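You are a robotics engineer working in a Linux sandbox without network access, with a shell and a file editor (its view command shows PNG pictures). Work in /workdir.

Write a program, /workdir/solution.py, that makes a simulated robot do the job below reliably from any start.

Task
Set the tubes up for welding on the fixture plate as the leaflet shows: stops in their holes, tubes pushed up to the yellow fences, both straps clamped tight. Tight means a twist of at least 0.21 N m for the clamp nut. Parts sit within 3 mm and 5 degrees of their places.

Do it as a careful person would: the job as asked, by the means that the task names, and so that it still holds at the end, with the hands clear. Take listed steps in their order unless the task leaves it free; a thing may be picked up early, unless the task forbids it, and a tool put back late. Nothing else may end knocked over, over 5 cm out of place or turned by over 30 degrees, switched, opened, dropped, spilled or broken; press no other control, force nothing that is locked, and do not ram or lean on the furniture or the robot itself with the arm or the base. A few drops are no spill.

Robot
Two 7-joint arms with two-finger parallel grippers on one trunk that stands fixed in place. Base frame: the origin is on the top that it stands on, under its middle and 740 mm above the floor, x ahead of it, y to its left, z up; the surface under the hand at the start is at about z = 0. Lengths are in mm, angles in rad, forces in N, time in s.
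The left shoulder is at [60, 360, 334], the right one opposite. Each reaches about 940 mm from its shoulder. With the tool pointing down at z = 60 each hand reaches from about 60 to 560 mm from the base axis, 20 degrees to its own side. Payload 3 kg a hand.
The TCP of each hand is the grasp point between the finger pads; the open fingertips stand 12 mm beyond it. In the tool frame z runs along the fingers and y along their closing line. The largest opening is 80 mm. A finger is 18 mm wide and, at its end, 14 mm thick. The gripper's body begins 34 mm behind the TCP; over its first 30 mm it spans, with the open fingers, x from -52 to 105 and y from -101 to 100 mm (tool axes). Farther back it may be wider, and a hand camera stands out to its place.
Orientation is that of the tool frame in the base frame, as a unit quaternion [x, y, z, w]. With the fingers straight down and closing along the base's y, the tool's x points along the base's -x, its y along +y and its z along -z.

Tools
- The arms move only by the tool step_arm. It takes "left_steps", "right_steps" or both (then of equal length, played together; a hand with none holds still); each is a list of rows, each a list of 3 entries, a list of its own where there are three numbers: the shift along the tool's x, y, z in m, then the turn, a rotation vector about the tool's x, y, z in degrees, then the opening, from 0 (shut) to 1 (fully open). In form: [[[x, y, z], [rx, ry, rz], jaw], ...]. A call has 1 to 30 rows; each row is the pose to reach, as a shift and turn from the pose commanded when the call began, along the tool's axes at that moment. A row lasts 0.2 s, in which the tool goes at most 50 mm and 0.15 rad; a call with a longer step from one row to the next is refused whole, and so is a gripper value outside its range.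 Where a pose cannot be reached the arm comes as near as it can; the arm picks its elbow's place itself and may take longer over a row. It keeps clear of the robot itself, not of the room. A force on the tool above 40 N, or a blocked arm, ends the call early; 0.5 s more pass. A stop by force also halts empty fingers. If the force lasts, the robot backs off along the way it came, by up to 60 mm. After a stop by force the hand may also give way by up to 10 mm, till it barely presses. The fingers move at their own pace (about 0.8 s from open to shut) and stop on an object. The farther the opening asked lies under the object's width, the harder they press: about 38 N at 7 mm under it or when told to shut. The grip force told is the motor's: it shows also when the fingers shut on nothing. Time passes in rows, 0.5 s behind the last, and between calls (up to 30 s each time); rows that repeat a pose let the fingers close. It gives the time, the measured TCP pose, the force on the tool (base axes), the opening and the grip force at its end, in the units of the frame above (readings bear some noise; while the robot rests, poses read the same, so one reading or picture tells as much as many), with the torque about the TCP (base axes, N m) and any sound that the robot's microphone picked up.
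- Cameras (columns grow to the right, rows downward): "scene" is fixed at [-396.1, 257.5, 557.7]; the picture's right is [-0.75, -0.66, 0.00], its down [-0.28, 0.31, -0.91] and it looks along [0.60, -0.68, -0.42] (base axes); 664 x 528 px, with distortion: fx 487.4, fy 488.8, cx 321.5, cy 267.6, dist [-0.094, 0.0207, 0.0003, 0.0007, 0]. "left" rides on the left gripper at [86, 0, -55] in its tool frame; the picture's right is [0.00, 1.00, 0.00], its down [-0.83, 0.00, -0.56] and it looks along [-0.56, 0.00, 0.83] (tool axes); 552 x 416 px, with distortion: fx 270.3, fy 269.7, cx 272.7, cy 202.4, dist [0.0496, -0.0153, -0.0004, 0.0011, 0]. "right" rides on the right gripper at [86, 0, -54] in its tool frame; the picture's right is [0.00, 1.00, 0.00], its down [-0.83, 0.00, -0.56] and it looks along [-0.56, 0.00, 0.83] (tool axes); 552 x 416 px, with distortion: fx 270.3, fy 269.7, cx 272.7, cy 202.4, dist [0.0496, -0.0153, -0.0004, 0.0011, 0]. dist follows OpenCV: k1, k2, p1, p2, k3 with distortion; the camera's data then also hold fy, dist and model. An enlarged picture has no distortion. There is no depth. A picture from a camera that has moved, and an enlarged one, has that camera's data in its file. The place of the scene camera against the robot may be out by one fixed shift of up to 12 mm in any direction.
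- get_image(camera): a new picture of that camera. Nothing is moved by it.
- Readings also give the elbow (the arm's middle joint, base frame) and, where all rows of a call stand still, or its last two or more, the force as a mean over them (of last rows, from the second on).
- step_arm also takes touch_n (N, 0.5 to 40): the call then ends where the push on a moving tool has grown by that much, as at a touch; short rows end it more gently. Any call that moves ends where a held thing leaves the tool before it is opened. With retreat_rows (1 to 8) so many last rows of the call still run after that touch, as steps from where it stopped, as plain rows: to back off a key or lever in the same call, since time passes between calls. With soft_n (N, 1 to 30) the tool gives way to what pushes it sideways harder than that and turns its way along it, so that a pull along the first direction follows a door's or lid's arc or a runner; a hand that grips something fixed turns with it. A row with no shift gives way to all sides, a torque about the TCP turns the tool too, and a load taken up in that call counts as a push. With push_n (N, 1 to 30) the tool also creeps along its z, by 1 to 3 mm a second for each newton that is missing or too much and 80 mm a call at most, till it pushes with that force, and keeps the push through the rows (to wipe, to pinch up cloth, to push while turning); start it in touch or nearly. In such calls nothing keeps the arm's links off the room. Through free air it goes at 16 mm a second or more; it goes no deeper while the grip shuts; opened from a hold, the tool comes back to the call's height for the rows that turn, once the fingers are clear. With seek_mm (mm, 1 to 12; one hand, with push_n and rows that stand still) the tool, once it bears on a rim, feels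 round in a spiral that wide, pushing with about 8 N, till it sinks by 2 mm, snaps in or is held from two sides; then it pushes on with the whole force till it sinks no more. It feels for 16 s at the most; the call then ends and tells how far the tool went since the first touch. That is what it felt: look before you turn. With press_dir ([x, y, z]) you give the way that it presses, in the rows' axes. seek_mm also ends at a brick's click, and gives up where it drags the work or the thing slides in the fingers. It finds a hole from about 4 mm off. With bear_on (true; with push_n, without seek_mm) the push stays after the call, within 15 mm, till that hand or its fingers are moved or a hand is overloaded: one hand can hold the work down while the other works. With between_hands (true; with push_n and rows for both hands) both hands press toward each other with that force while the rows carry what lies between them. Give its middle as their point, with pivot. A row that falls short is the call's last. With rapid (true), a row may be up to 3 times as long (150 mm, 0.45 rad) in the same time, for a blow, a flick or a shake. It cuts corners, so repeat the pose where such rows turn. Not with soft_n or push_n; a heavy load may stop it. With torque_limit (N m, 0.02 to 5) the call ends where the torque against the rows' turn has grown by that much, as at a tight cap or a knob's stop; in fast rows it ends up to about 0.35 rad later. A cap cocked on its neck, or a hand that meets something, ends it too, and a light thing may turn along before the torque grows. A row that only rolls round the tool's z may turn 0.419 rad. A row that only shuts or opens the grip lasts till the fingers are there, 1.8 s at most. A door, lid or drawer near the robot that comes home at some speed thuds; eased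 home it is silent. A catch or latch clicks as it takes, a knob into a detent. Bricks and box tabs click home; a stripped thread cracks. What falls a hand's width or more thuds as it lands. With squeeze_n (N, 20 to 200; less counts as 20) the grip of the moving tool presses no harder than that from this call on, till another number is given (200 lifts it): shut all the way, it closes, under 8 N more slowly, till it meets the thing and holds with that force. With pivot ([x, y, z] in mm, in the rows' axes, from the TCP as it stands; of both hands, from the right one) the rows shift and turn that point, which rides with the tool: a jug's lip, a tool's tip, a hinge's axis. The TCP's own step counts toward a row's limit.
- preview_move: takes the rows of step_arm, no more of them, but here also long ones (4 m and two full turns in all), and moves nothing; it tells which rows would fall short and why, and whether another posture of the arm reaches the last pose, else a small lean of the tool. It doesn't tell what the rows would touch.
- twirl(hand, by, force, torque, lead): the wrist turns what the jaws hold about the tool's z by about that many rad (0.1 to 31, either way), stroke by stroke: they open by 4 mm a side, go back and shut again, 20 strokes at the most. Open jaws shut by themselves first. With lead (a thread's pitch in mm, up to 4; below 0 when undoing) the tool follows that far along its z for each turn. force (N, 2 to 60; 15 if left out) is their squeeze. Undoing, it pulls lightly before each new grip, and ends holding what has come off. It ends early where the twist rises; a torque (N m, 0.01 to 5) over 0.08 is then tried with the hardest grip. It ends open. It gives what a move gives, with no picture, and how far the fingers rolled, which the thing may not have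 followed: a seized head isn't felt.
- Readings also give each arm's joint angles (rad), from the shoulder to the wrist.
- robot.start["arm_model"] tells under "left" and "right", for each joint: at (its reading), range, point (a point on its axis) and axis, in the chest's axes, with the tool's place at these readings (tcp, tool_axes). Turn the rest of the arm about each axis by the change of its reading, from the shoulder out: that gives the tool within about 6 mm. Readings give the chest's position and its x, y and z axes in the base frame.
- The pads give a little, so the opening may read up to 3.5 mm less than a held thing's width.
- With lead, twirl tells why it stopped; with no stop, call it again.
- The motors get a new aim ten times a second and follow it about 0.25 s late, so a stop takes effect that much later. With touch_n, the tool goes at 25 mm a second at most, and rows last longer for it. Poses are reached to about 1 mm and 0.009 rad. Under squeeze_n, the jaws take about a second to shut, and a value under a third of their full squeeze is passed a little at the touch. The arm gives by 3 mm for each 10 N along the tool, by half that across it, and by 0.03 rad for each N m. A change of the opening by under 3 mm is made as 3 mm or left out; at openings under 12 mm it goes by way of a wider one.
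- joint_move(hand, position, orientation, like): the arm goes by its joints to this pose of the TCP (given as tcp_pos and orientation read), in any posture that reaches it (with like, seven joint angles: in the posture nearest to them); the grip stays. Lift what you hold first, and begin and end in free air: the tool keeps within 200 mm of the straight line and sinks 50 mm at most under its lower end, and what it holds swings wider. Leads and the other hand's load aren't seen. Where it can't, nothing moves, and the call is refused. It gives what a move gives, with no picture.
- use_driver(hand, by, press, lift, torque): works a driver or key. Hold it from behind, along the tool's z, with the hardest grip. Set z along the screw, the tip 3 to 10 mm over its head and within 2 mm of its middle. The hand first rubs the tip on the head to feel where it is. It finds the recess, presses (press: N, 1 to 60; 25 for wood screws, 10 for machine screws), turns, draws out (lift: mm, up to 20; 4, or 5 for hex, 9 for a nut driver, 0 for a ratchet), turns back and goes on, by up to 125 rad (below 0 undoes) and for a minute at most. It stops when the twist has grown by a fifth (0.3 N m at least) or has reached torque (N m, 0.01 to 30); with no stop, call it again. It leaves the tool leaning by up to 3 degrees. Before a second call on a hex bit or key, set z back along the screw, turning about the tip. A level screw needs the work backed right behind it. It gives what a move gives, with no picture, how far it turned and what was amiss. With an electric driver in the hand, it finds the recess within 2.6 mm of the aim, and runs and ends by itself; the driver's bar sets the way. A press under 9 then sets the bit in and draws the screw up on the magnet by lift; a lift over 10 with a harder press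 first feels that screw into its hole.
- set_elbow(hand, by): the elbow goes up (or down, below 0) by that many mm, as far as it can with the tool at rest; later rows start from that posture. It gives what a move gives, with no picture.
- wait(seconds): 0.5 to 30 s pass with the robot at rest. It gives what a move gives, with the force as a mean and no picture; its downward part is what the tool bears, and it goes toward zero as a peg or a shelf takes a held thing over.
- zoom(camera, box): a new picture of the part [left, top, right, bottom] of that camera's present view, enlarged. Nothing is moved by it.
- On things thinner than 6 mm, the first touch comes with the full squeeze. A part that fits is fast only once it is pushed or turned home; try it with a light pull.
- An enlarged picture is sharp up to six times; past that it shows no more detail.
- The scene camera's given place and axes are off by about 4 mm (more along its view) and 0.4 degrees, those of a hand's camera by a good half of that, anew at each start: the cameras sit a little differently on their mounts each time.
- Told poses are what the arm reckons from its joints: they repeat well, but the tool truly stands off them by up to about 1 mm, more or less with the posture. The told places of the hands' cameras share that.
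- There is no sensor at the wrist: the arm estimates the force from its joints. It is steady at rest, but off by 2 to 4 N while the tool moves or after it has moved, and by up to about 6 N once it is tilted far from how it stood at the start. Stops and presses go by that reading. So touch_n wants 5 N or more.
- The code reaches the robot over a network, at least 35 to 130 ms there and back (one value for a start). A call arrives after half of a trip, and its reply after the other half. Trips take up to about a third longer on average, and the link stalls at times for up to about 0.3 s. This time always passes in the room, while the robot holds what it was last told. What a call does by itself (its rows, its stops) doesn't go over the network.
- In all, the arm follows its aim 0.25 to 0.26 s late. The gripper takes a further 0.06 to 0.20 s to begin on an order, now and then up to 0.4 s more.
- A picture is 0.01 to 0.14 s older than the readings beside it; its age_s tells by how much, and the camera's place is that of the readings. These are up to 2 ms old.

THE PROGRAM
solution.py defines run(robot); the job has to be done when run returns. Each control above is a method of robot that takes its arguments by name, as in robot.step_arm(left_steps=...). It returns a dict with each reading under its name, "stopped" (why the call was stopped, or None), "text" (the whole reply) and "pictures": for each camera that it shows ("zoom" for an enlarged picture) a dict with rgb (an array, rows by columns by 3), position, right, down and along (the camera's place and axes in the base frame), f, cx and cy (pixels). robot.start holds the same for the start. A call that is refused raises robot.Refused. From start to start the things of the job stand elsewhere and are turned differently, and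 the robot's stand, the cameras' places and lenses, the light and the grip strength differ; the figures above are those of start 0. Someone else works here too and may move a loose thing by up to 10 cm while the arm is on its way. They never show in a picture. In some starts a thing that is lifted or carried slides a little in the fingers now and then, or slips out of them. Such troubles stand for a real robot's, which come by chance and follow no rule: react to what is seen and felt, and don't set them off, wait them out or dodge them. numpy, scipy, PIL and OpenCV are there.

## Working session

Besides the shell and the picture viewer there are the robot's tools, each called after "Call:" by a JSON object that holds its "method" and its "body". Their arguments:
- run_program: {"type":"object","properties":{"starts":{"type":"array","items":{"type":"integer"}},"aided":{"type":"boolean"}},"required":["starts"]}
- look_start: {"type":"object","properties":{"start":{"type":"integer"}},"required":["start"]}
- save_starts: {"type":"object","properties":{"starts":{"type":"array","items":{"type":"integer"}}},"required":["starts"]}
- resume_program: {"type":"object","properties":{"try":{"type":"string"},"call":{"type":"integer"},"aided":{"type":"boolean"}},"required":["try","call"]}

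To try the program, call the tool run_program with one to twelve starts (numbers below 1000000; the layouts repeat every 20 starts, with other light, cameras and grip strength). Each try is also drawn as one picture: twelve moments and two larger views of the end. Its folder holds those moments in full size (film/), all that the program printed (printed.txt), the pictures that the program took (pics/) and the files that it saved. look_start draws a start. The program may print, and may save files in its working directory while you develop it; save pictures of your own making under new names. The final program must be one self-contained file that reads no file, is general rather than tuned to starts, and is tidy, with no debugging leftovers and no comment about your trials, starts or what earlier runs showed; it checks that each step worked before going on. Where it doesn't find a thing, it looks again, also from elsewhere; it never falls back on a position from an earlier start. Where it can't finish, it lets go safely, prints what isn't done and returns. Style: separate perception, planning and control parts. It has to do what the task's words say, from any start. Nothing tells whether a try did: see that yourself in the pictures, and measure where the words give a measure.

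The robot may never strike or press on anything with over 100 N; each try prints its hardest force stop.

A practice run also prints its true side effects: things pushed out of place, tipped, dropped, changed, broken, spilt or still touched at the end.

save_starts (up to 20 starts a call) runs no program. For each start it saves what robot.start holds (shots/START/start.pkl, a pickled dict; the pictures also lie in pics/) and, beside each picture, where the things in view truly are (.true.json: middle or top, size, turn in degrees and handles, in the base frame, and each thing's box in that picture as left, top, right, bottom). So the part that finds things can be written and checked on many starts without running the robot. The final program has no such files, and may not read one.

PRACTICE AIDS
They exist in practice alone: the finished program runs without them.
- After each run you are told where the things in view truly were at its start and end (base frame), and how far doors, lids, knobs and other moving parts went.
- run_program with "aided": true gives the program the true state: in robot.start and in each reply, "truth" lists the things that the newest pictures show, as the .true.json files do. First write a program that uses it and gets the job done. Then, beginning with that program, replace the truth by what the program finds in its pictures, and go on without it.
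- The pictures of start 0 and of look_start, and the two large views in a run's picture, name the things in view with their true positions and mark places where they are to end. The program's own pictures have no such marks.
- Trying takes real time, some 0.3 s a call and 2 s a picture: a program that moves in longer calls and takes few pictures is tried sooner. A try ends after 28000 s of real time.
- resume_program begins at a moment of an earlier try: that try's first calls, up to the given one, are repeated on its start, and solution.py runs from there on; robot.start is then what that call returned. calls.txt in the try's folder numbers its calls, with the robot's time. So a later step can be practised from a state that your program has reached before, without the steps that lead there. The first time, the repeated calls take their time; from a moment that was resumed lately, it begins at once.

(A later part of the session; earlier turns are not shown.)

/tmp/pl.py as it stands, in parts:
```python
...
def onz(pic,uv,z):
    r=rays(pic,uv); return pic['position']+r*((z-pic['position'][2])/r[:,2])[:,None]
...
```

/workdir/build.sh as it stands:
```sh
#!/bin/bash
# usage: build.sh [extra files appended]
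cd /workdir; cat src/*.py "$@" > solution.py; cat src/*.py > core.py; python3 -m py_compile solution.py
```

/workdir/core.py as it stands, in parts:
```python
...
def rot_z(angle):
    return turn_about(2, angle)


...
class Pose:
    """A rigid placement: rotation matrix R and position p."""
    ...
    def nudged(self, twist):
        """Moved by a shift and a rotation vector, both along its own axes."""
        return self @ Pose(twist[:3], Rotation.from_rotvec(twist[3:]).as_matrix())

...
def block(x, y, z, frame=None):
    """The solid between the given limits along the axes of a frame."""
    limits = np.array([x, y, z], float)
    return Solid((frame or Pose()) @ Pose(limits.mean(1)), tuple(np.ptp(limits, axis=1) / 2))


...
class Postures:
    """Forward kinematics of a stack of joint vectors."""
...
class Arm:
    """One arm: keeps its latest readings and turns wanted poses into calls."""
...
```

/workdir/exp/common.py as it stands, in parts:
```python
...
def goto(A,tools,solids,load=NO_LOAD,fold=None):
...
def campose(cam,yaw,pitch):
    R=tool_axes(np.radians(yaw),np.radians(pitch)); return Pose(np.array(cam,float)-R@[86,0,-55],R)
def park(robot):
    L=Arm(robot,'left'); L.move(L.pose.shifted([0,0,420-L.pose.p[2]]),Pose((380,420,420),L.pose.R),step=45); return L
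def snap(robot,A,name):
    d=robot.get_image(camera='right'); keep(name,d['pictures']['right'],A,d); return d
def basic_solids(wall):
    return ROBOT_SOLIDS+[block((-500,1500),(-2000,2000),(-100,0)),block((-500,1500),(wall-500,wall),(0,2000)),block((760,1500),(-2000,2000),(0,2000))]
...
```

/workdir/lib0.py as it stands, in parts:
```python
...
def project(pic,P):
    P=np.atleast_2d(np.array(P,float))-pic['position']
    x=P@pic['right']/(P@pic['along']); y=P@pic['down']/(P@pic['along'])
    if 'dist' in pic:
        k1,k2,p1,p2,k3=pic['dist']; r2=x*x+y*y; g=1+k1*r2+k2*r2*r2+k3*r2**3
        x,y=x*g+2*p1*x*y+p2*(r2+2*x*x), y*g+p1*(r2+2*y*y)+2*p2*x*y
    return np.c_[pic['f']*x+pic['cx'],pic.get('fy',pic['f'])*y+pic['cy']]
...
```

View /workdir/v/t.png

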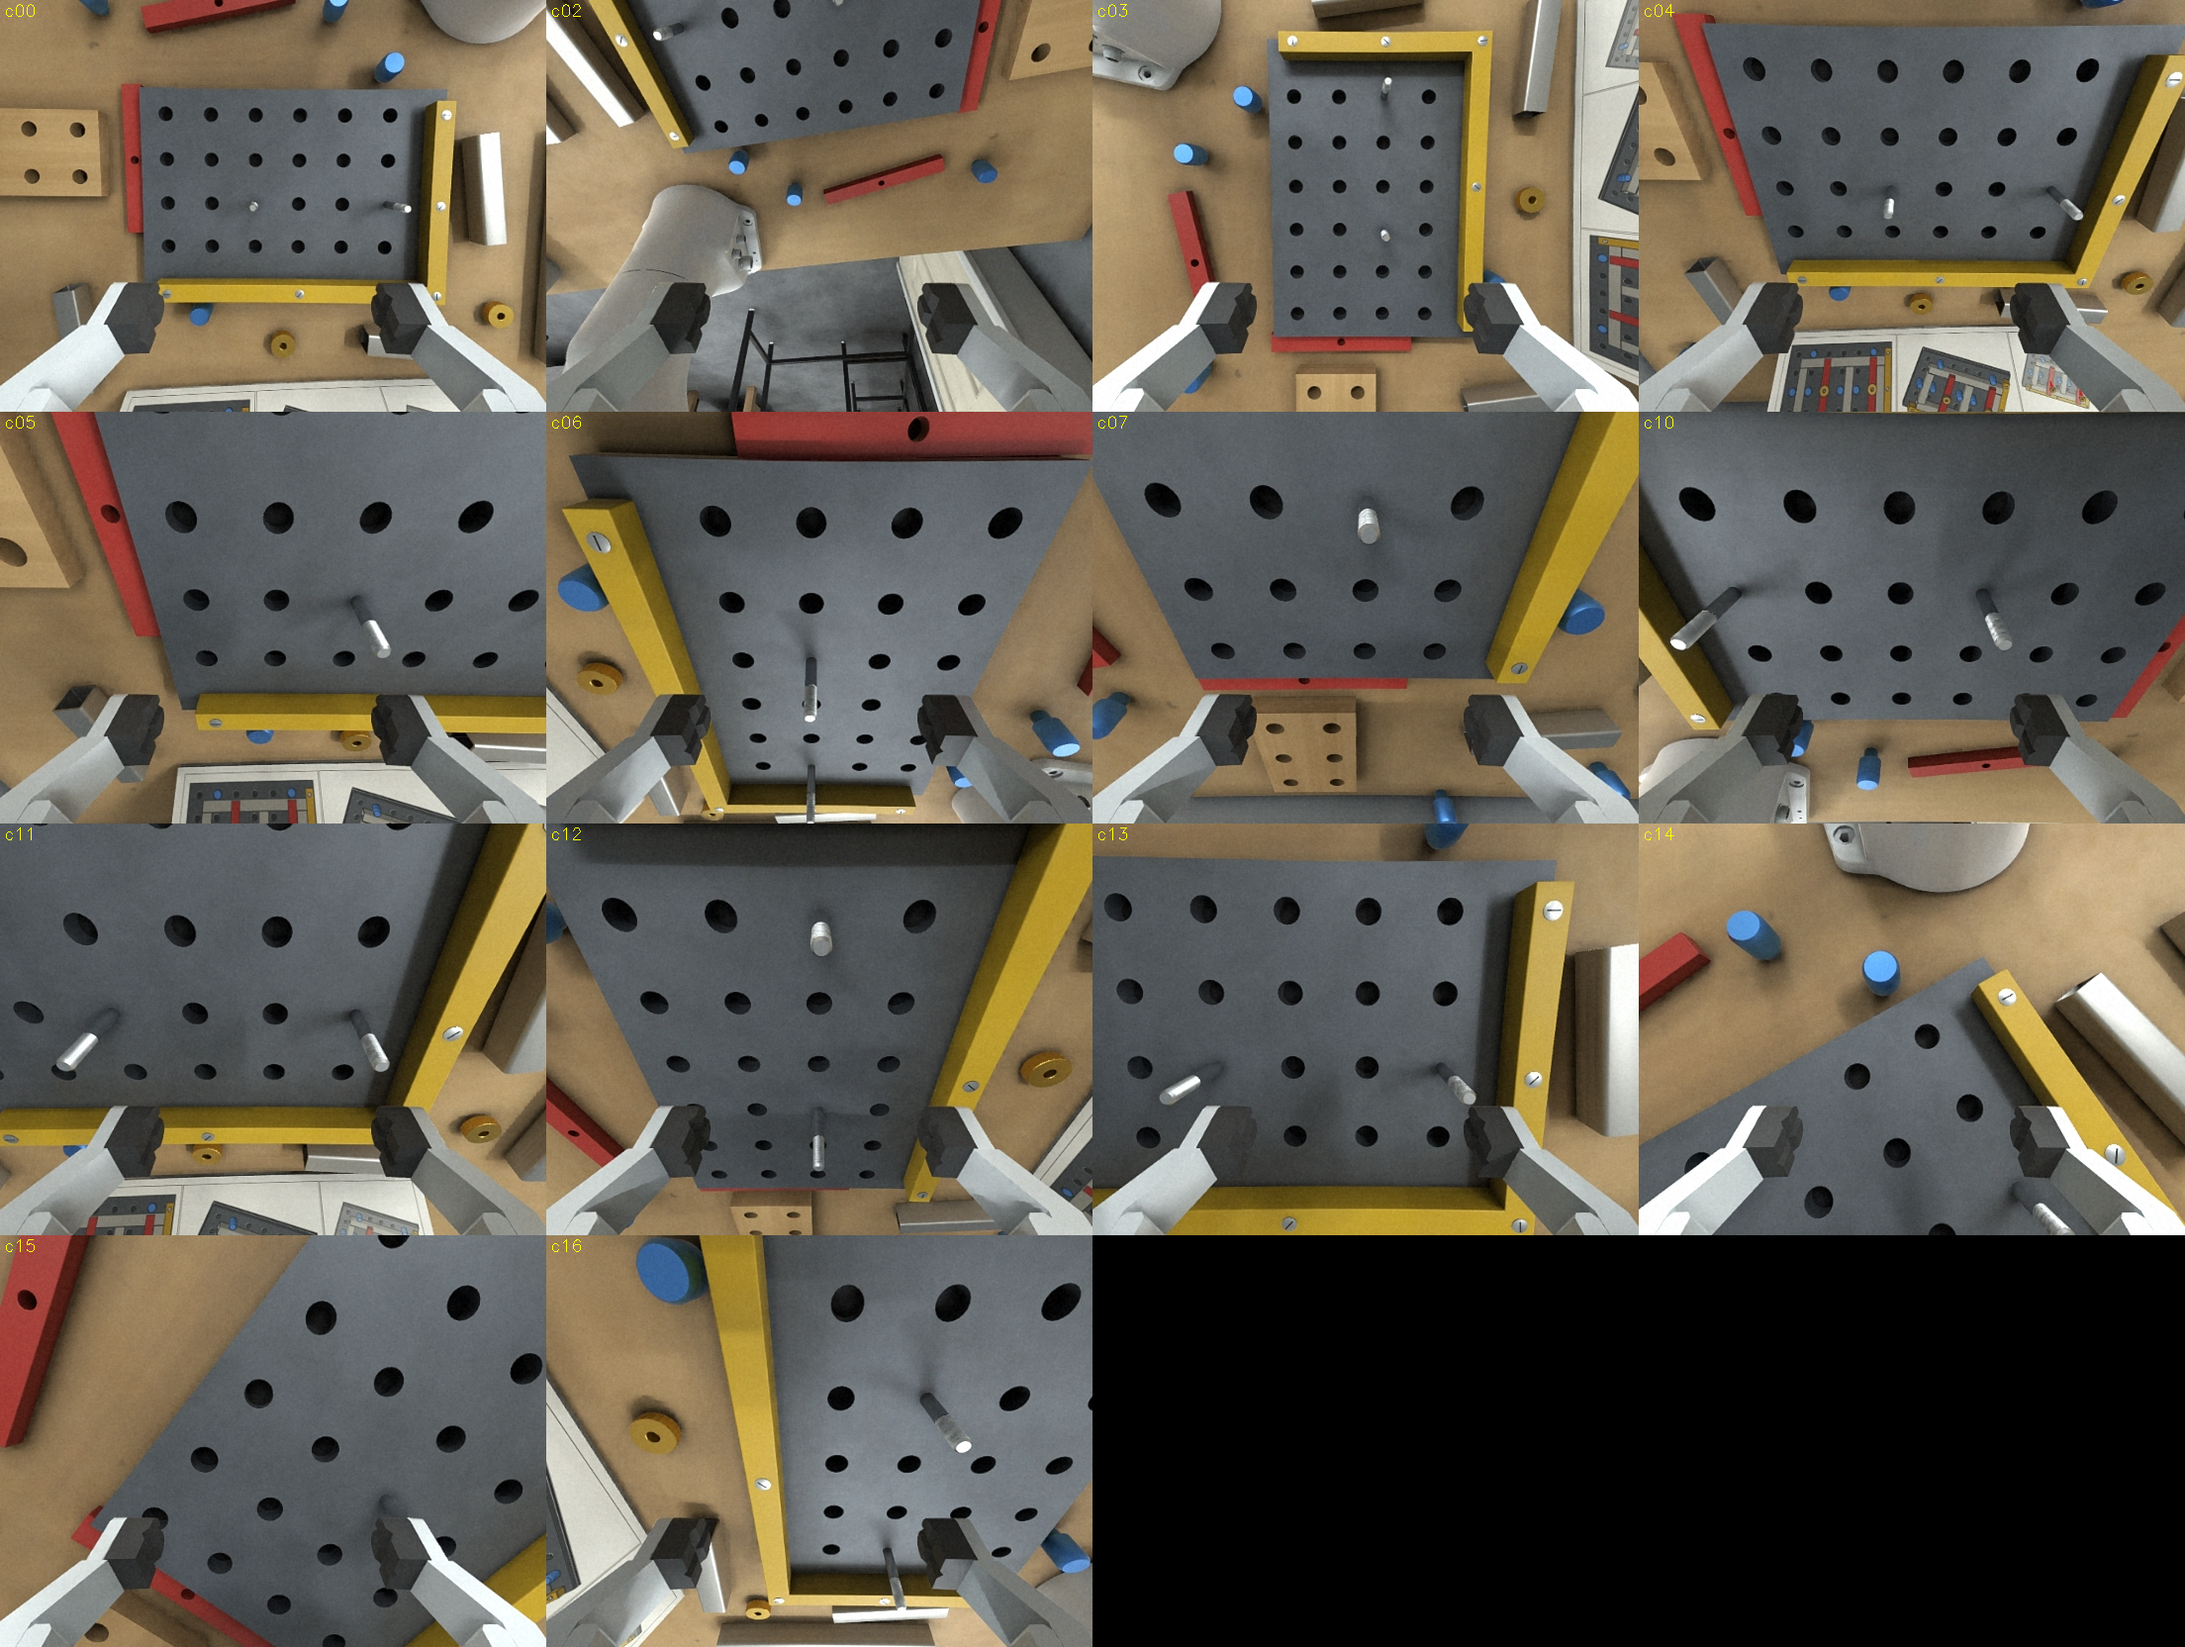

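```bash
cd /workdir; cat > /tmp/cal.py <<'E'
import sys,glob; sys.path.insert(0,'/tmp'); sys.path.insert(0,'/workdir')
from pl import *
from core import *
np.set_printoptions(precision=2,suppress=True,linewidth=170)
G=np.array([(-50*r,-50*c,0) for r in range(4) for c in range(6) if (r,c) not in((1,0),(1,3))],float)
O=np.array([362.5,-468.6,20])
obs=[]
for f in sorted(glob.glob('runs/011_start4/c*.pkl')):
    p=pickle.load(open(f,'rb')); g=p['rgb'].mean(2).astype(np.float32)
    pts=[]
    for h in G:
        c=O+h
        uv=project(p,c)[0]
        if not(15<uv[0]<537 and 15<uv[1]<280) or (c-p['position'])@p['along']<10: continue
        ok=True
        for it in range(3):
            a=np.linspace(0,2*np.pi,32,endpoint=False); r=np.arange(4,12.01,0.1)
            P=c+np.stack([np.cos(a)[:,None]*r,np.sin(a)[:,None]*r,0*a[:,None]*r],-1)
            m=project(p,P.reshape(-1,3)).reshape(32,-1,2).astype(np.float32)
            s=cv2.remap(g,m[...,0],m[...,1],cv2.INTER_LINEAR)
            s=cv2.GaussianBlur(s,(0,1),4); d=np.gradient(s,axis=1); k=d[:,5:-5].argmax(1)+5
            A=np.c_[np.cos(a),np.sin(a),np.ones(32)]; sol=np.linalg.lstsq(A,r[k],rcond=None)[0]; res=(A@sol-r[k]).std()
            c=c+[sol[0],sol[1],0]
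        if res<0.35: pts.append((h,project(p,c)[0],sol[2],c))
    obs.append((f[-7:-4],p,pts))
    if pts: print(f[-7:-4],len(pts),'r %.2f'%np.mean([x[2] for x in pts]),np.mean([x[3]-x[0] for x in pts],0), 'camtool',(p['position']-p['tool_p'])@p['tool_R'], 'fk',Postures(p['q']).p[0]-p['tool_p'])
def cam(p,x):
    R=np.c_[p['right'],p['down'],p['along']]; T=Pose(p['position'],R).nudged(x[:6]); q=dict(p); q['position']=T.p; q['right'],q['down'],q['along']=T.R.T; return q
def res(x,sel,each=False):
    out=[]
    for n,p,pts in obs:
        if not pts or n not in sel: continue
        P=onz(cam(p,x),[t[1] for t in pts],x[8]); e=(P-(np.array([t[0] for t in pts])@rot_z(x[9]).T+x[6:9]))[:,:2]
        if each: print(n,e.mean(0),e.std(0))
        out.append(e.ravel())
    return np.concatenate(out)
al=[o[0] for o in obs]
for sel in (al,['c05','c06','c07','c16','c13'],['c00','c03','c05','c06','c07']):
    r=least_squares(res,np.r_[np.zeros(6),O,0],args=(sel,),x_scale=[1,1,1,.01,.01,.01,1,1,1,.01]); x=r.x
    print('shift',x[:3],'rot deg',np.degrees(x[3:6]),'plate',x[6:9],np.degrees(x[9]),'rms',r.fun.std()); res(x,al,True)
E
python3 /tmp/cal.py
cat > exp/survey.py <<'E'
def run(robot):
    A=Arm(robot,'right'); park(robot)
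    wall=min(A.pose.p[1]-110,-680)
    solids=basic_solids(wall)+[block((-300,900),(-2000,2000),(0,270))]
    i=0; ys=[]; things={}
    def views(vs):
        nonlocal i
        for cam,yaw,pitch in vs:
            if goto(A,[campose(cam,yaw,pitch)],solids):
                d=snap(robot,A,'s%d'%i)
                for t in d['truth']: things[t['name'],round(t['centre'][0]/8),round(t['centre'][1]/8)]=t
            i+=1
    views([((300,-400,480),0,30),((300,-480,450),-90,10),((350,-50,450),0,34),((600,-150,470),180,30)])
    ys=[t['centre'][1] for t in things.values() if t['name']=='stop block']
    wall=ys[0]-130 if ys else wall
    solids=basic_solids(wall)+[block((-300,900),(-2000,2000),(0,270))]
    views([((600,wall+480,470),180,30),((450,wall+190,420),0,34),((130,wall+190,420),0,34)])
    pickle.dump(list(things.values()),open('things.pkl','wb'))
E
./build.sh exp/common.py exp/survey.py
```

```text
c00 22 r 7.87 [ 366.54 -466.12   20.  ] camtool [ 85.6    0.27 -55.65] fk [0.46 0.31 0.05]
c02 12 r 7.90 [ 364.07 -463.81   20.  ] camtool [ 85.72   0.54 -55.39] fk [ 0.16 -0.21 -0.13]
c03 18 r 7.89 [ 363.4  -466.42   20.  ] camtool [ 85.64   0.51 -55.84] fk [-0.01 -0.11 -0.21]
c04 22 r 7.96 [ 365.94 -466.38   20.  ] camtool [ 85.8    0.58 -55.37] fk [-0.    0.63 -0.48]
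c05 9 r 7.97 [ 366.62 -465.9    20.  ] camtool [ 85.69   0.4  -55.47] fk [-0.3  -0.29 -0.  ]
c06 7 r 7.98 [ 364.76 -463.8    20.  ] camtool [ 85.68   0.65 -55.48] fk [-0.31 -0.14  0.03]
c07 11 r 8.08 [ 363.15 -466.94   20.  ] camtool [ 85.58   0.74 -55.79] fk [ 0.81 -0.27  0.2 ]
c10 14 r 8.02 [ 363.12 -464.98   20.  ] camtool [ 85.8    0.05 -55.7 ] fk [0.03 0.44 0.11]
c11 10 r 8.06 [ 366.74 -467.39   20.  ] camtool [ 86.02   0.76 -55.66] fk [-0.19  0.36  0.12]
c12 11 r 8.06 [ 363.86 -467.14   20.  ] camtool [ 85.84   0.42 -55.54] fk [-0.41 -0.26 -0.06]
c13 13 r 8.05 [ 365.86 -466.87   20.  ] camtool [ 85.76   0.45 -55.48] fk [-0.99  0.07 -0.36]
c14 2 r 8.00 [ 366.33 -467.01   20.  ] camtool [ 85.44   0.55 -55.36] fk [-0.43 -0.13 -0.23]
c15 10 r 8.03 [ 366.04 -466.87   20.  ] camtool [ 85.67   0.38 -55.66] fk [0.29 0.56 0.02]
c16 5 r 8.06 [ 364.11 -463.96   20.  ] camtool [ 85.66   0.34 -55.66] fk [ 0.3   0.48 -0.01]
shift [ 0.4  -1.81  2.06] rot deg [-0.03  0.16 -0.09] plate [ 365.23 -465.47   20.01] -0.20413169855574867 rms 0.24101593870389398
c00 [0.3  0.35] [0.07 0.1 ]
c02 [-0.25  0.14] [0.05 0.04]
c03 [-0.14  0.29] [0.07 0.07]
c04 [-0.28 -0.14] [0.1  0.12]
c05 [0.16 0.12] [0.07 0.06]
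c06 [-0.14 -0.06] [0.06 0.04]
c07 [0.03 0.05] [0.08 0.06]
c10 [ 0.21 -0.1 ] [0.12 0.11]
c11 [ 0.1  -0.42] [0.08 0.11]
c12 [ 0.23 -0.14] [0.06 0.05]
c13 [-0.26 -0.13] [0.05 0.08]
c14 [ 0.03 -0.21] [0.02 0.02]
c15 [ 0.16 -0.43] [0.03 0.08]
c16 [-0.06  0.16] [0.03 0.02]
shift [-0.03 -1.87  1.95] rot deg [-0.08  0.29 -0.15] plate [ 364.92 -465.36   20.15] -0.10315040647840336 rms 0.08092386198491221
c00 [0.55 0.65] [0.07 0.1 ]
c02 [-0.27  0.16] [0.05 0.04]
c03 [0.25 0.14] [0.07 0.06]
c04 [-0.12 -0.01] [0.12 0.12]
c05 [0.12 0.05] [0.05 0.04]
c06 [-0.13 -0.08] [0.06 0.04]
c07 [-0.05  0.05] [0.05 0.04]
c10 [ 0.32 -0.1 ] [0.09 0.1 ]
c11 [ 0.3  -0.47] [0.06 0.05]
c12 [ 0.42 -0.14] [0.09 0.05]
c13 [-0.   -0.04] [0.04 0.04]
c14 [ 0.37 -0.13] [0.   0.02]
c15 [ 0.21 -0.36] [0.09 0.1 ]
c16 [0.07 0.01] [0.05 0.02]
shift [ 0.31 -1.81  2.13] rot deg [-0.01  0.18 -0.03] plate [ 365.35 -465.23   19.96] -0.23310249796692928 rms 0.1665499945861762
c00 [0.12 0.13] [0.06 0.08]
c02 [-0.23 -0.35] [0.06 0.05]
c03 [-0.16  0.15] [0.06 0.05]
c04 [-0.41 -0.36] [0.15 0.14]
c05 [ 0.1  -0.15] [0.08 0.07]
c06 [-0.16 -0.35] [0.06 0.06]
c07 [ 0.04 -0.14] [0.06 0.06]
c10 [ 0.17 -0.38] [0.13 0.12]
c11 [-0.07 -0.66] [0.03 0.06]
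c12 [ 0.16 -0.33] [0.09 0.08]
c13 [-0.45 -0.4 ] [0.02 0.05]
c14 [-0.18 -0.52] [0.01 0.02]
c15 [ 0.11 -0.72] [0.03 0.07]
c16 [-0.12 -0.08] [0.04 0.03]
```

Call:
{"method": "run_program", "body": {"starts": [0,1,2,3,4,5,6,7,8,9], "aided": true}}

```text
start 0: the program ran to its end; ended at 28 s after 17 calls; force stops 0; side effects: none; picture: runs/012_start0/film.png
truly, at the start (base frame, mm): long tube middle [454.0, -92.0, 13.0], turned 9.0 degrees; long tube middle [318.0, -186.0, 13.0], turned 1.0 degrees; short tube middle [191.0, -261.0, 13.0], turned -8.0 degrees; short tube middle [404.0, -257.0, 13.0], turned -177.0 degrees; short tube middle [515.0, -806.0, 13.0], turned 179.0 degrees; round stop middle [87.0, -527.0, 17.0], turned -150.0 degrees; round stop middle [168.0, -803.0, 17.0], turned -122.0 degrees; round stop middle [37.0, -731.0, 17.0], turned -91.0 degrees; round stop middle [163.0, -556.0, 17.0], turned -136.0 degrees; round stop middle [93.0, -780.0, 17.0], turned 41.0 degrees; round stop middle [68.0, -592.0, 17.0], turned -51.0 degrees; clamp strap middle [458.0, -704.0, 6.0], turned -85.0 degrees; clamp strap middle [415.0, -752.0, 6.0], turned -92.0 degrees; clamp nut middle [491.0, -436.0, 6.0], turned -119.0 degrees; clamp nut middle [472.0, -543.0, 6.0], turned 152.0 degrees; stop block middle [260.0, -765.0, 9.0], turned -90.0 degrees
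truly, at the end (base frame, mm): long tube middle [454.0, -92.0, 13.0], turned 9.0 degrees; long tube middle [318.0, -186.0, 13.0], turned 1.0 degrees; short tube middle [191.0, -261.0, 13.0], turned -8.0 degrees; short tube middle [404.0, -257.0, 13.0], turned -177.0 degrees; short tube middle [515.0, -806.0, 13.0], turned 179.0 degrees; round stop middle [87.0, -527.0, 17.0], turned -150.0 degrees; round stop middle [168.0, -803.0, 17.0], turned -122.0 degrees; round stop middle [37.0, -731.0, 17.0], turned -91.0 degrees; round stop middle [163.0, -556.0, 17.0], turned -136.0 degrees; round stop middle [93.0, -780.0, 17.0], turned 41.0 degrees; round stop middle [68.0, -592.0, 17.0], turned -51.0 degrees; clamp strap middle [458.0, -704.0, 6.0], turned -85.0 degrees; clamp strap middle [415.0, -752.0, 6.0], turned -92.0 degrees; clamp nut middle [491.0, -436.0, 6.0], turned -119.0 degrees; clamp nut middle [472.0, -543.0, 6.0], turned 152.0 degrees; stop block middle [260.0, -765.0, 9.0], turned -90.0 degrees

start 1: the program ran to its end; ended at 24 s after 16 calls; force stops 0; side effects: none; picture: runs/012_start1/film.png
truly, at the start (base frame, mm): long tube middle [525.0, -3.0, 13.0], turned -178.0 degrees; long tube middle [365.0, -60.0, 13.0], turned 0.0 degrees; short tube middle [184.0, -111.0, 13.0], turned -179.0 degrees; short tube middle [371.0, -148.0, 13.0], turned -24.0 degrees; short tube middle [398.0, -722.0, 13.0], turned -36.0 degrees; round stop middle [381.0, -640.0, 17.0], turned 90.0 degrees; round stop middle [291.0, -769.0, 17.0], turned 176.0 degrees; round stop middle [475.0, -364.0, 17.0], turned 6.0 degrees; round stop middle [340.0, -574.0, 12.0], turned 2.0 degrees; clamp strap middle [425.0, -601.0, 6.0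], turned -89.0 degrees; clamp strap middle [502.0, -648.0, 6.0], turned -89.0 degrees; clamp nut middle [464.0, -277.0, 6.0], turned -140.0 degrees; clamp nut middle [471.0, -506.0, 6.0], turned 43.0 degrees; rubber glide middle [486.0, 94.0, 6.0], turned -90.0 degrees; rubber glide middle [414.0, 94.0, 6.0], turned -90.0 degrees; welding leaflet middle [632.0, -348.0, 133.0], turned -89.0 degrees
truly, at the end (base frame, mm): long tube middle [525.0, -3.0, 13.0], turned -178.0 degrees; long tube middle [365.0, -60.0, 13.0], turned 0.0 degrees; short tube middle [184.0, -111.0, 13.0], turned -179.0 degrees; short tube middle [371.0, -148.0, 13.0], turned -24.0 degrees; short tube middle [398.0, -722.0, 13.0], turned -36.0 degrees; round stop middle [381.0, -640.0, 17.0], turned 90.0 degrees; round stop middle [82.0, -707.0, 17.0], turned -3.0 degrees; round stop middle [291.0, -769.0, 17.0], turned 176.0 degrees; round stop middle [475.0, -364.0, 17.0], turned 6.0 degrees; round stop middle [340.0, -574.0, 12.0], turned 2.0 degrees; round stop middle [97.0, -564.0, 17.0], turned 12.0 degrees; clamp strap middle [425.0, -601.0, 6.0], turned -89.0 degrees; clamp strap middle [502.0, -648.0, 6.0], turned -89.0 degrees; clamp nut middle [464.0, -277.0, 6.0], turned -140.0 degrees; clamp nut middle [471.0, -506.0, 6.0], turned 43.0 degrees; stop block middle [260.0, -665.0, 9.0], turned -90.0 degrees

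start 2: the program ran to its end; ended at 27 s after 16 calls; force stops 0; side effects: none; picture: runs/012_start2/film.png
truly, at the start (base frame, mm): long tube middle [398.0, 6.0, 13.0], turned -172.0 degrees; long tube middle [372.0, -67.0, 13.0], turned -1.0 degrees; short tube middle [381.0, -138.0, 13.0], turned 23.0 degrees; short tube middle [474.0, -362.0, 13.0], turned 75.0 degrees; round stop middle [347.0, -645.0, 17.0], turned -121.0 degrees; round stop middle [421.0, -598.0, 17.0], turned -136.0 degrees; round stop middle [341.0, -706.0, 17.0], turned -163.0 degrees; round stop middle [368.0, -578.0, 17.0], turned 43.0 degrees; clamp strap middle [414.0, -768.0, 6.0], turned -90.0 degrees; clamp strap middle [571.0, -646.0, 6.0], turned -93.0 degrees; clamp nut middle [469.0, -586.0, 6.0], turned -179.0 degrees; clamp nut middle [487.0, -503.0, 6.0], turned -128.0 degrees; rubber glide middle [486.0, 94.0, 6.0], turned -90.0 degrees; welding leaflet middle [638.0, -360.0, 133.0], turned -89.0 degrees; rubber glide middle [414.0, 94.0, 6.0], turned -90.0 degrees; rubber glide middle [486.0, 166.0, 6.0], turned -90.0 degrees
truly, at the end (base frame, mm): long tube middle [398.0, 6.0, 13.0], turned -172.0 degrees; long tube middle [372.0, -67.0, 13.0], turned -1.0 degrees; short tube middle [381.0, -138.0, 13.0], turned 23.0 degrees; short tube middle [474.0, -362.0, 13.0], turned 75.0 degrees; short tube middle [99.0, -694.0, 13.0], turned 82.0 degrees; round stop middle [347.0, -645.0, 17.0], turned -121.0 degrees; round stop middle [421.0, -598.0, 17.0], turned -136.0 degrees; round stop middle [341.0, -706.0, 17.0], turned -163.0 degrees; round stop middle [368.0, -578.0, 17.0], turned 43.0 degrees; round stop middle [164.0, -726.0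, 17.0], turned 57.0 degrees; round stop middle [131.0, -444.0, 17.0], turned 119.0 degrees; clamp strap middle [414.0, -768.0, 6.0], turned -90.0 degrees; clamp strap middle [571.0, -646.0, 6.0], turned -93.0 degrees; clamp nut middle [469.0, -586.0, 6.0], turned -179.0 degrees; clamp nut middle [487.0, -503.0, 6.0], turned -128.0 degrees; stop block middle [260.0, -665.0, 9.0], turned -90.0 degrees

start 3: the program ran to its end; ended at 26 s after 16 calls; force stops 0; side effects: none; picture: runs/012_start3/film.png
truly, at the start (base frame, mm): long tube middle [443.0, 79.0, 13.0], turned -2.0 degrees; long tube middle [472.0, -50.0, 13.0], turned -7.0 degrees; short tube middle [158.0, -92.0, 13.0], turned -14.0 degrees; short tube middle [493.0, -260.0, 13.0], turned 69.0 degrees; round stop middle [450.0, -452.0, 17.0], turned 46.0 degrees; clamp strap middle [439.0, -554.0, 6.0], turned -91.0 degrees; clamp strap middle [411.0, -603.0, 6.0], turned -89.0 degrees; clamp nut middle [490.0, -681.0, 6.0], turned 6.0 degrees; clamp nut middle [506.0, -503.0, 6.0], turned 158.0 degrees; welding leaflet middle [645.0, -382.0, 133.0], turned -89.0 degrees; rubber glide middle [486.0, 144.0, 6.0], turned -90.0 degrees; rubber glide middle [414.0, 144.0, 6.0], turned -90.0 degrees; knurled foot middle [331.0, 144.0, 24.0], turned -90.0 degrees
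truly, at the end (base frame, mm): long tube middle [443.0, 79.0, 13.0], turned -2.0 degrees; long tube middle [472.0, -50.0, 13.0], turned -7.0 degrees; short tube middle [158.0, -92.0, 13.0], turned -14.0 degrees; short tube middle [493.0, -260.0, 13.0], turned 69.0 degrees; short tube middle [370.0, -725.0, 13.0], turned -176.0 degrees; round stop middle [143.0, -596.0, 17.0], turned -161.0 degrees; round stop middle [99.0, -710.0, 17.0], turned -94.0 degrees; round stop middle [170.0, -652.0, 17.0], turned 163.0 degrees; round stop middle [169.0, -373.0, 17.0], turned 69.0 degrees; round stop middle [450.0, -452.0, 17.0], turned 46.0 degrees; round stop middle [81.0, -465.0, 17.0], turned 82.0 degrees; clamp strap middle [439.0, -554.0, 6.0], turned -91.0 degrees; clamp strap middle [411.0, -603.0, 6.0], turned -89.0 degrees; clamp nut middle [490.0, -681.0, 6.0], turned 6.0 degrees; clamp nut middle [506.0, -503.0, 6.0], turned 158.0 degrees; stop block middle [260.0, -615.0, 9.0], turned -90.0 degrees

start 4: the program ran to its end; ended at 28 s after 17 calls; force stops 0; side effects: none; picture: runs/012_start4/film.png
truly, at the start (base frame, mm): long tube middle [341.0, -199.0, 13.0], turned -5.0 degrees; long tube middle [365.0, -260.0, 13.0], turned 0.0 degrees; short tube middle [297.0, -352.0, 13.0], turned 8.0 degrees; short tube middle [484.0, -421.0, 13.0], turned -94.0 degrees; short tube middle [478.0, -823.0, 13.0], turned 9.0 degrees; round stop middle [165.0, -470.0, 17.0], turned 124.0 degrees; round stop middle [442.0, -677.0, 17.0], turned -75.0 degrees; round stop middle [583.0, -907.0, 17.0], turned 21.0 degrees; round stop middle [100.0, -530.0, 17.0], turned 119.0 degrees; round stop middle [96.0, -789.0, 17.0], turned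 -29.0 degrees; round stop middle [418.0, -982.0, 17.0], turned 156.0 degrees; clamp strap middle [266.0, -755.0, 6.0], turned -90.0 degrees; clamp strap middle [93.0, -656.0, 6.0], turned 12.0 degrees; clamp nut middle [448.0, -323.0, 6.0], turned -10.0 degrees; clamp nut middle [490.0, -581.0, 6.0], turned 43.0 degrees; rubber glide middle [486.0, -34.0, 6.0], turned -90.0 degrees
truly, at the end (base frame, mm): long tube middle [341.0, -199.0, 13.0], turned -5.0 degrees; long tube middle [365.0, -260.0, 13.0], turned 0.0 degrees; short tube middle [297.0, -352.0, 13.0], turned 8.0 degrees; short tube middle [484.0, -421.0, 13.0], turned -94.0 degrees; short tube middle [478.0, -823.0, 13.0], turned 9.0 degrees; round stop middle [165.0, -470.0, 17.0], turned 124.0 degrees; round stop middle [442.0, -677.0, 17.0], turned -75.0 degrees; round stop middle [583.0, -907.0, 17.0], turned 21.0 degrees; round stop middle [100.0, -530.0, 17.0], turned 119.0 degrees; round stop middle [96.0, -789.0, 17.0], turned -29.0 degrees; round stop middle [418.0, -982.0, 17.0], turned 156.0 degrees; clamp strap middle [266.0, -755.0, 6.0], turned -90.0 degrees; clamp strap middle [93.0, -656.0, 6.0], turned 12.0 degrees; clamp nut middle [448.0, -323.0, 6.0], turned -10.0 degrees; stop block middle [260.0, -865.0, 9.0], turned -90.0 degrees; upturned stool frame middle [335.0, 215.0, 60.0], turned -90.0 degrees

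start 5: the program ran to its end; ended at 26 s after 16 calls; force stops 0; side effects: none; picture: runs/012_start5/film.png
truly, at the start (base frame, mm): long tube middle [383.0, 13.0, 13.0], turned -10.0 degrees; long tube middle [358.0, -63.0, 13.0], turned -1.0 degrees; short tube middle [238.0, -151.0, 13.0], turned -134.0 degrees; short tube middle [475.0, -175.0, 13.0], turned 97.0 degrees; short tube middle [485.0, -751.0, 13.0], turned -12.0 degrees; round stop middle [419.0, -557.0, 17.0], turned 118.0 degrees; round stop middle [388.0, -687.0, 17.0], turned -84.0 degrees; round stop middle [364.0, -755.0, 17.0], turned -86.0 degrees; round stop middle [502.0, -364.0, 17.0], turned 5.0 degrees; clamp strap middle [423.0, -602.0, 6.0], turned -91.0 degrees; clamp strap middle [417.0, -647.0, 6.0], turned -90.0 degrees; clamp nut middle [479.0, -534.0, 6.0], turned 158.0 degrees; clamp nut middle [488.0, -287.0, 6.0], turned 33.0 degrees; welding leaflet middle [639.0, -357.0, 133.0], turned -92.0 degrees; stop block middle [260.0, -665.0, 9.0], turned -90.0 degrees; rubber glide middle [486.0, 94.0, 6.0], turned -90.0 degrees
truly, at the end (base frame, mm): long tube middle [383.0, 13.0, 13.0], turned -10.0 degrees; long tube middle [358.0, -63.0, 13.0], turned -1.0 degrees; short tube middle [238.0, -151.0, 13.0], turned -134.0 degrees; short tube middle [475.0, -175.0, 13.0], turned 97.0 degrees; short tube middle [485.0, -751.0, 13.0], turned -12.0 degrees; round stop middle [419.0, -557.0, 17.0], turned 118.0 degrees; round stop middle [388.0, -687.0, 17.0], turned -84.0 degrees; round stop middle [129.0, -555.0, 17.0], turned -55.0 degrees; round stop middle [502.0, -364.0, 17.0], turned 5.0 degrees; round stop middle [144.0, -495.0,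 17.0], turned -89.0 degrees; clamp strap middle [423.0, -602.0, 6.0], turned -91.0 degrees; clamp strap middle [417.0, -647.0, 6.0], turned -90.0 degrees; clamp nut middle [479.0, -534.0, 6.0], turned 158.0 degrees; clamp nut middle [488.0, -287.0, 6.0], turned 33.0 degrees; stop block middle [260.0, -665.0, 9.0], turned -90.0 degrees; upturned stool frame middle [335.0, 415.0, 60.0], turned -90.0 degrees

start 6: the program ran to its end; ended at 24 s after 16 calls; force stops 0; side effects: none; picture: runs/012_start6/film.png
truly, at the start (base frame, mm): long tube middle [308.0, -92.0, 13.0], turned -5.0 degrees; long tube middle [277.0, -167.0, 13.0], turned -176.0 degrees; short tube middle [343.0, -259.0, 13.0], turned 145.0 degrees; short tube middle [477.0, -391.0, 13.0], turned 56.0 degrees; round stop middle [560.0, -742.0, 17.0], turned 32.0 degrees; round stop middle [335.0, -711.0, 17.0], turned 22.0 degrees; round stop middle [221.0, -881.0, 17.0], turned -41.0 degrees; round stop middle [499.0, -692.0, 17.0], turned -125.0 degrees; round stop middle [398.0, -711.0, 17.0], turned -71.0 degrees; clamp strap middle [445.0, -634.0, 6.0], turned -1.0 degrees; clamp strap middle [438.0, -824.0, 6.0], turned -71.0 degrees; clamp nut middle [495.0, -494.0, 6.0], turned 4.0 degrees; clamp nut middle [508.0, -628.0, 6.0], turned 115.0 degrees; rubber glide middle [486.0, -6.0, 6.0], turned -90.0 degrees; welding leaflet middle [639.0, -460.0, 133.0], turned -90.0 degrees; rubber glide middle [486.0, 66.0, 6.0], turned -90.0 degrees
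truly, at the end (base frame, mm): long tube middle [308.0, -92.0, 13.0], turned -5.0 degrees; long tube middle [277.0, -167.0, 13.0], turned -176.0 degrees; short tube middle [343.0, -259.0, 13.0], turned 145.0 degrees; short tube middle [477.0, -391.0, 13.0], turned 56.0 degrees; short tube middle [110.0, -775.0, 13.0], turned 142.0 degrees; round stop middle [560.0, -742.0, 17.0], turned 32.0 degrees; round stop middle [335.0, -711.0, 17.0], turned 22.0 degrees; round stop middle [221.0, -881.0, 17.0], turned -41.0 degrees; round stop middle [499.0, -692.0, 17.0], turned -125.0 degrees; round stop middle [398.0, -711.0, 17.0], turned -71.0 degrees; round stop middle [151.0, -484.0, 17.0], turned -16.0 degrees; clamp strap middle [445.0, -634.0, 6.0], turned -1.0 degrees; clamp strap middle [438.0, -824.0, 6.0], turned -71.0 degrees; clamp nut middle [495.0, -494.0, 6.0], turned 4.0 degrees; clamp nut middle [508.0, -628.0, 6.0], turned 115.0 degrees; upturned stool frame middle [335.0, 315.0, 60.0], turned -90.0 degrees

start 7: the program ran to its end; ended at 28 s after 17 calls; force stops 0; side effects: none; picture: runs/012_start7/film.png
truly, at the start (base frame, mm): long tube middle [503.0, -107.0, 13.0], turned 5.0 degrees; long tube middle [512.0, -182.0, 13.0], turned -2.0 degrees; short tube middle [331.0, -258.0, 13.0], turned 3.0 degrees; short tube middle [405.0, -820.0, 13.0], turned 0.0 degrees; round stop middle [173.0, -469.0, 17.0], turned -62.0 degrees; round stop middle [145.0, -665.0, 17.0], turned -79.0 degrees; round stop middle [398.0, -868.0, 17.0], turned -49.0 degrees; round stop middle [127.0, -572.0, 17.0], turned -104.0 degrees; round stop middle [349.0, -754.0, 17.0], turned -69.0 degrees; round stop middle [67.0, -673.0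, 17.0], turned -101.0 degrees; clamp strap middle [418.0, -665.0, 6.0], turned -86.0 degrees; clamp strap middle [520.0, -758.0, 6.0], turned -85.0 degrees; clamp nut middle [475.0, -535.0, 6.0], turned -29.0 degrees; clamp nut middle [479.0, -461.0, 6.0], turned 23.0 degrees; stop block middle [260.0, -765.0, 9.0], turned -90.0 degrees; rubber glide middle [486.0, -6.0, 6.0], turned -90.0 degrees
truly, at the end (base frame, mm): long tube middle [503.0, -107.0, 13.0], turned 5.0 degrees; long tube middle [512.0, -182.0, 13.0], turned -2.0 degrees; short tube middle [331.0, -258.0, 13.0], turned 3.0 degrees; short tube middle [405.0, -820.0, 13.0], turned 0.0 degrees; round stop middle [173.0, -469.0, 17.0], turned -62.0 degrees; round stop middle [145.0, -665.0, 17.0], turned -79.0 degrees; round stop middle [398.0, -868.0, 17.0], turned -49.0 degrees; round stop middle [127.0, -572.0, 17.0], turned -104.0 degrees; round stop middle [349.0, -754.0, 17.0], turned -69.0 degrees; round stop middle [67.0, -673.0, 17.0], turned -101.0 degrees; clamp strap middle [418.0, -665.0, 6.0], turned -86.0 degrees; clamp strap middle [520.0, -758.0, 6.0], turned -85.0 degrees; clamp nut middle [479.0, -461.0, 6.0], turned 23.0 degrees; stop block middle [260.0, -765.0, 9.0], turned -90.0 degrees; upturned stool frame middle [335.0, 315.0, 60.0], turned -90.0 degrees; feet leaflet middle [629.0, 315.0, 133.0], turned -90.0 degrees

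start 8: the program ran to its end; ended at 27 s after 17 calls; force stops 0; side effects: none; picture: runs/012_start8/film.png
truly, at the start (base frame, mm): long tube middle [274.0, -77.0, 13.0], turned -4.0 degrees; long tube middle [424.0, -150.0, 13.0], turned -1.0 degrees; short tube middle [203.0, -201.0, 13.0], turned -8.0 degrees; short tube middle [476.0, -257.0, 13.0], turned -90.0 degrees; short tube middle [517.0, -815.0, 13.0], turned 176.0 degrees; round stop middle [468.0, -653.0, 17.0], turned 28.0 degrees; round stop middle [125.0, -576.0, 17.0], turned -82.0 degrees; round stop middle [112.0, -798.0, 17.0], turned -98.0 degrees; round stop middle [96.0, -621.0, 17.0], turned -3.0 degrees; round stop middle [159.0, -690.0, 17.0], turned 73.0 degrees; clamp strap middle [472.0, -713.0, 6.0], turned -87.0 degrees; clamp strap middle [412.0, -763.0, 6.0], turned -92.0 degrees; clamp nut middle [310.0, -255.0, 6.0], turned -17.0 degrees; rubber glide middle [486.0, -6.0, 6.0], turned -90.0 degrees; rubber glide middle [486.0, 66.0, 6.0], turned -90.0 degrees; rubber glide middle [414.0, -6.0, 6.0], turned -90.0 degrees
truly, at the end (base frame, mm): long tube middle [274.0, -77.0, 13.0], turned -4.0 degrees; long tube middle [424.0, -150.0, 13.0], turned -1.0 degrees; short tube middle [203.0, -201.0, 13.0], turned -8.0 degrees; short tube middle [476.0, -257.0, 13.0], turned -90.0 degrees; short tube middle [517.0, -815.0, 13.0], turned 176.0 degrees; round stop middle [437.0, -503.0, 17.0], turned -78.0 degrees; round stop middle [468.0, -653.0, 17.0], turned 28.0 degrees; round stop middle [125.0, -576.0, 17.0], turned -82.0 degrees; round stop middle [112.0, -798.0, 17.0], turned -98.0 degrees; round stop middle [96.0, -621.0, 17.0],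 turned -3.0 degrees; round stop middle [159.0, -690.0, 17.0], turned 73.0 degrees; clamp strap middle [472.0, -713.0, 6.0], turned -87.0 degrees; clamp strap middle [412.0, -763.0, 6.0], turned -92.0 degrees; clamp nut middle [310.0, -255.0, 6.0], turned -17.0 degrees; clamp nut middle [450.0, -563.0, 6.0], turned -80.0 degrees; stop block middle [260.0, -765.0, 9.0], turned -90.0 degrees

start 9: the program ran to its end; ended at 27 s after 17 calls; force stops 0; side effects: none; picture: runs/012_start9/film.png
truly, at the start (base frame, mm): long tube middle [557.0, -107.0, 13.0], turned 180.0 degrees; long tube middle [370.0, -154.0, 13.0], turned -1.0 degrees; short tube middle [247.0, -250.0, 13.0], turned -36.0 degrees; short tube middle [468.0, -286.0, 13.0], turned 89.0 degrees; short tube middle [68.0, -589.0, 13.0], turned -111.0 degrees; round stop middle [165.0, -483.0, 17.0], turned 49.0 degrees; round stop middle [81.0, -729.0, 17.0], turned 127.0 degrees; round stop middle [23.0, -763.0, 17.0], turned -98.0 degrees; round stop middle [106.0, -461.0, 17.0], turned -175.0 degrees; round stop middle [448.0, -754.0, 17.0], turned -128.0 degrees; round stop middle [206.0, -658.0, 17.0], turned 21.0 degrees; clamp strap middle [558.0, -759.0, 6.0], turned -46.0 degrees; clamp strap middle [439.0, -654.0, 6.0], turned -88.0 degrees; clamp nut middle [363.0, -771.0, 6.0], turned -110.0 degrees; clamp nut middle [497.0, -608.0, 6.0], turned 85.0 degrees; rubber glide middle [486.0, -6.0, 6.0], turned -90.0 degrees
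truly, at the end (base frame, mm): long tube middle [557.0, -107.0, 13.0], turned 180.0 degrees; long tube middle [370.0, -154.0, 13.0], turned -1.0 degrees; short tube middle [247.0, -250.0, 13.0], turned -36.0 degrees; short tube middle [468.0, -286.0, 13.0], turned 89.0 degrees; short tube middle [68.0, -589.0, 13.0], turned -111.0 degrees; round stop middle [165.0, -483.0, 17.0], turned 49.0 degrees; round stop middle [81.0, -729.0, 17.0], turned 127.0 degrees; round stop middle [23.0, -763.0, 17.0], turned -98.0 degrees; round stop middle [106.0, -461.0, 17.0], turned -175.0 degrees; round stop middle [448.0, -754.0, 17.0], turned -128.0 degrees; round stop middle [206.0, -658.0, 17.0], turned 21.0 degrees; clamp strap middle [558.0, -759.0, 6.0], turned -46.0 degrees; clamp strap middle [439.0, -654.0, 6.0], turned -88.0 degrees; clamp nut middle [363.0, -771.0, 6.0], turned -110.0 degrees; clamp nut middle [497.0, -608.0, 6.0], turned 85.0 degrees; stop block middle [260.0, -765.0, 9.0], turned -90.0 degrees
```

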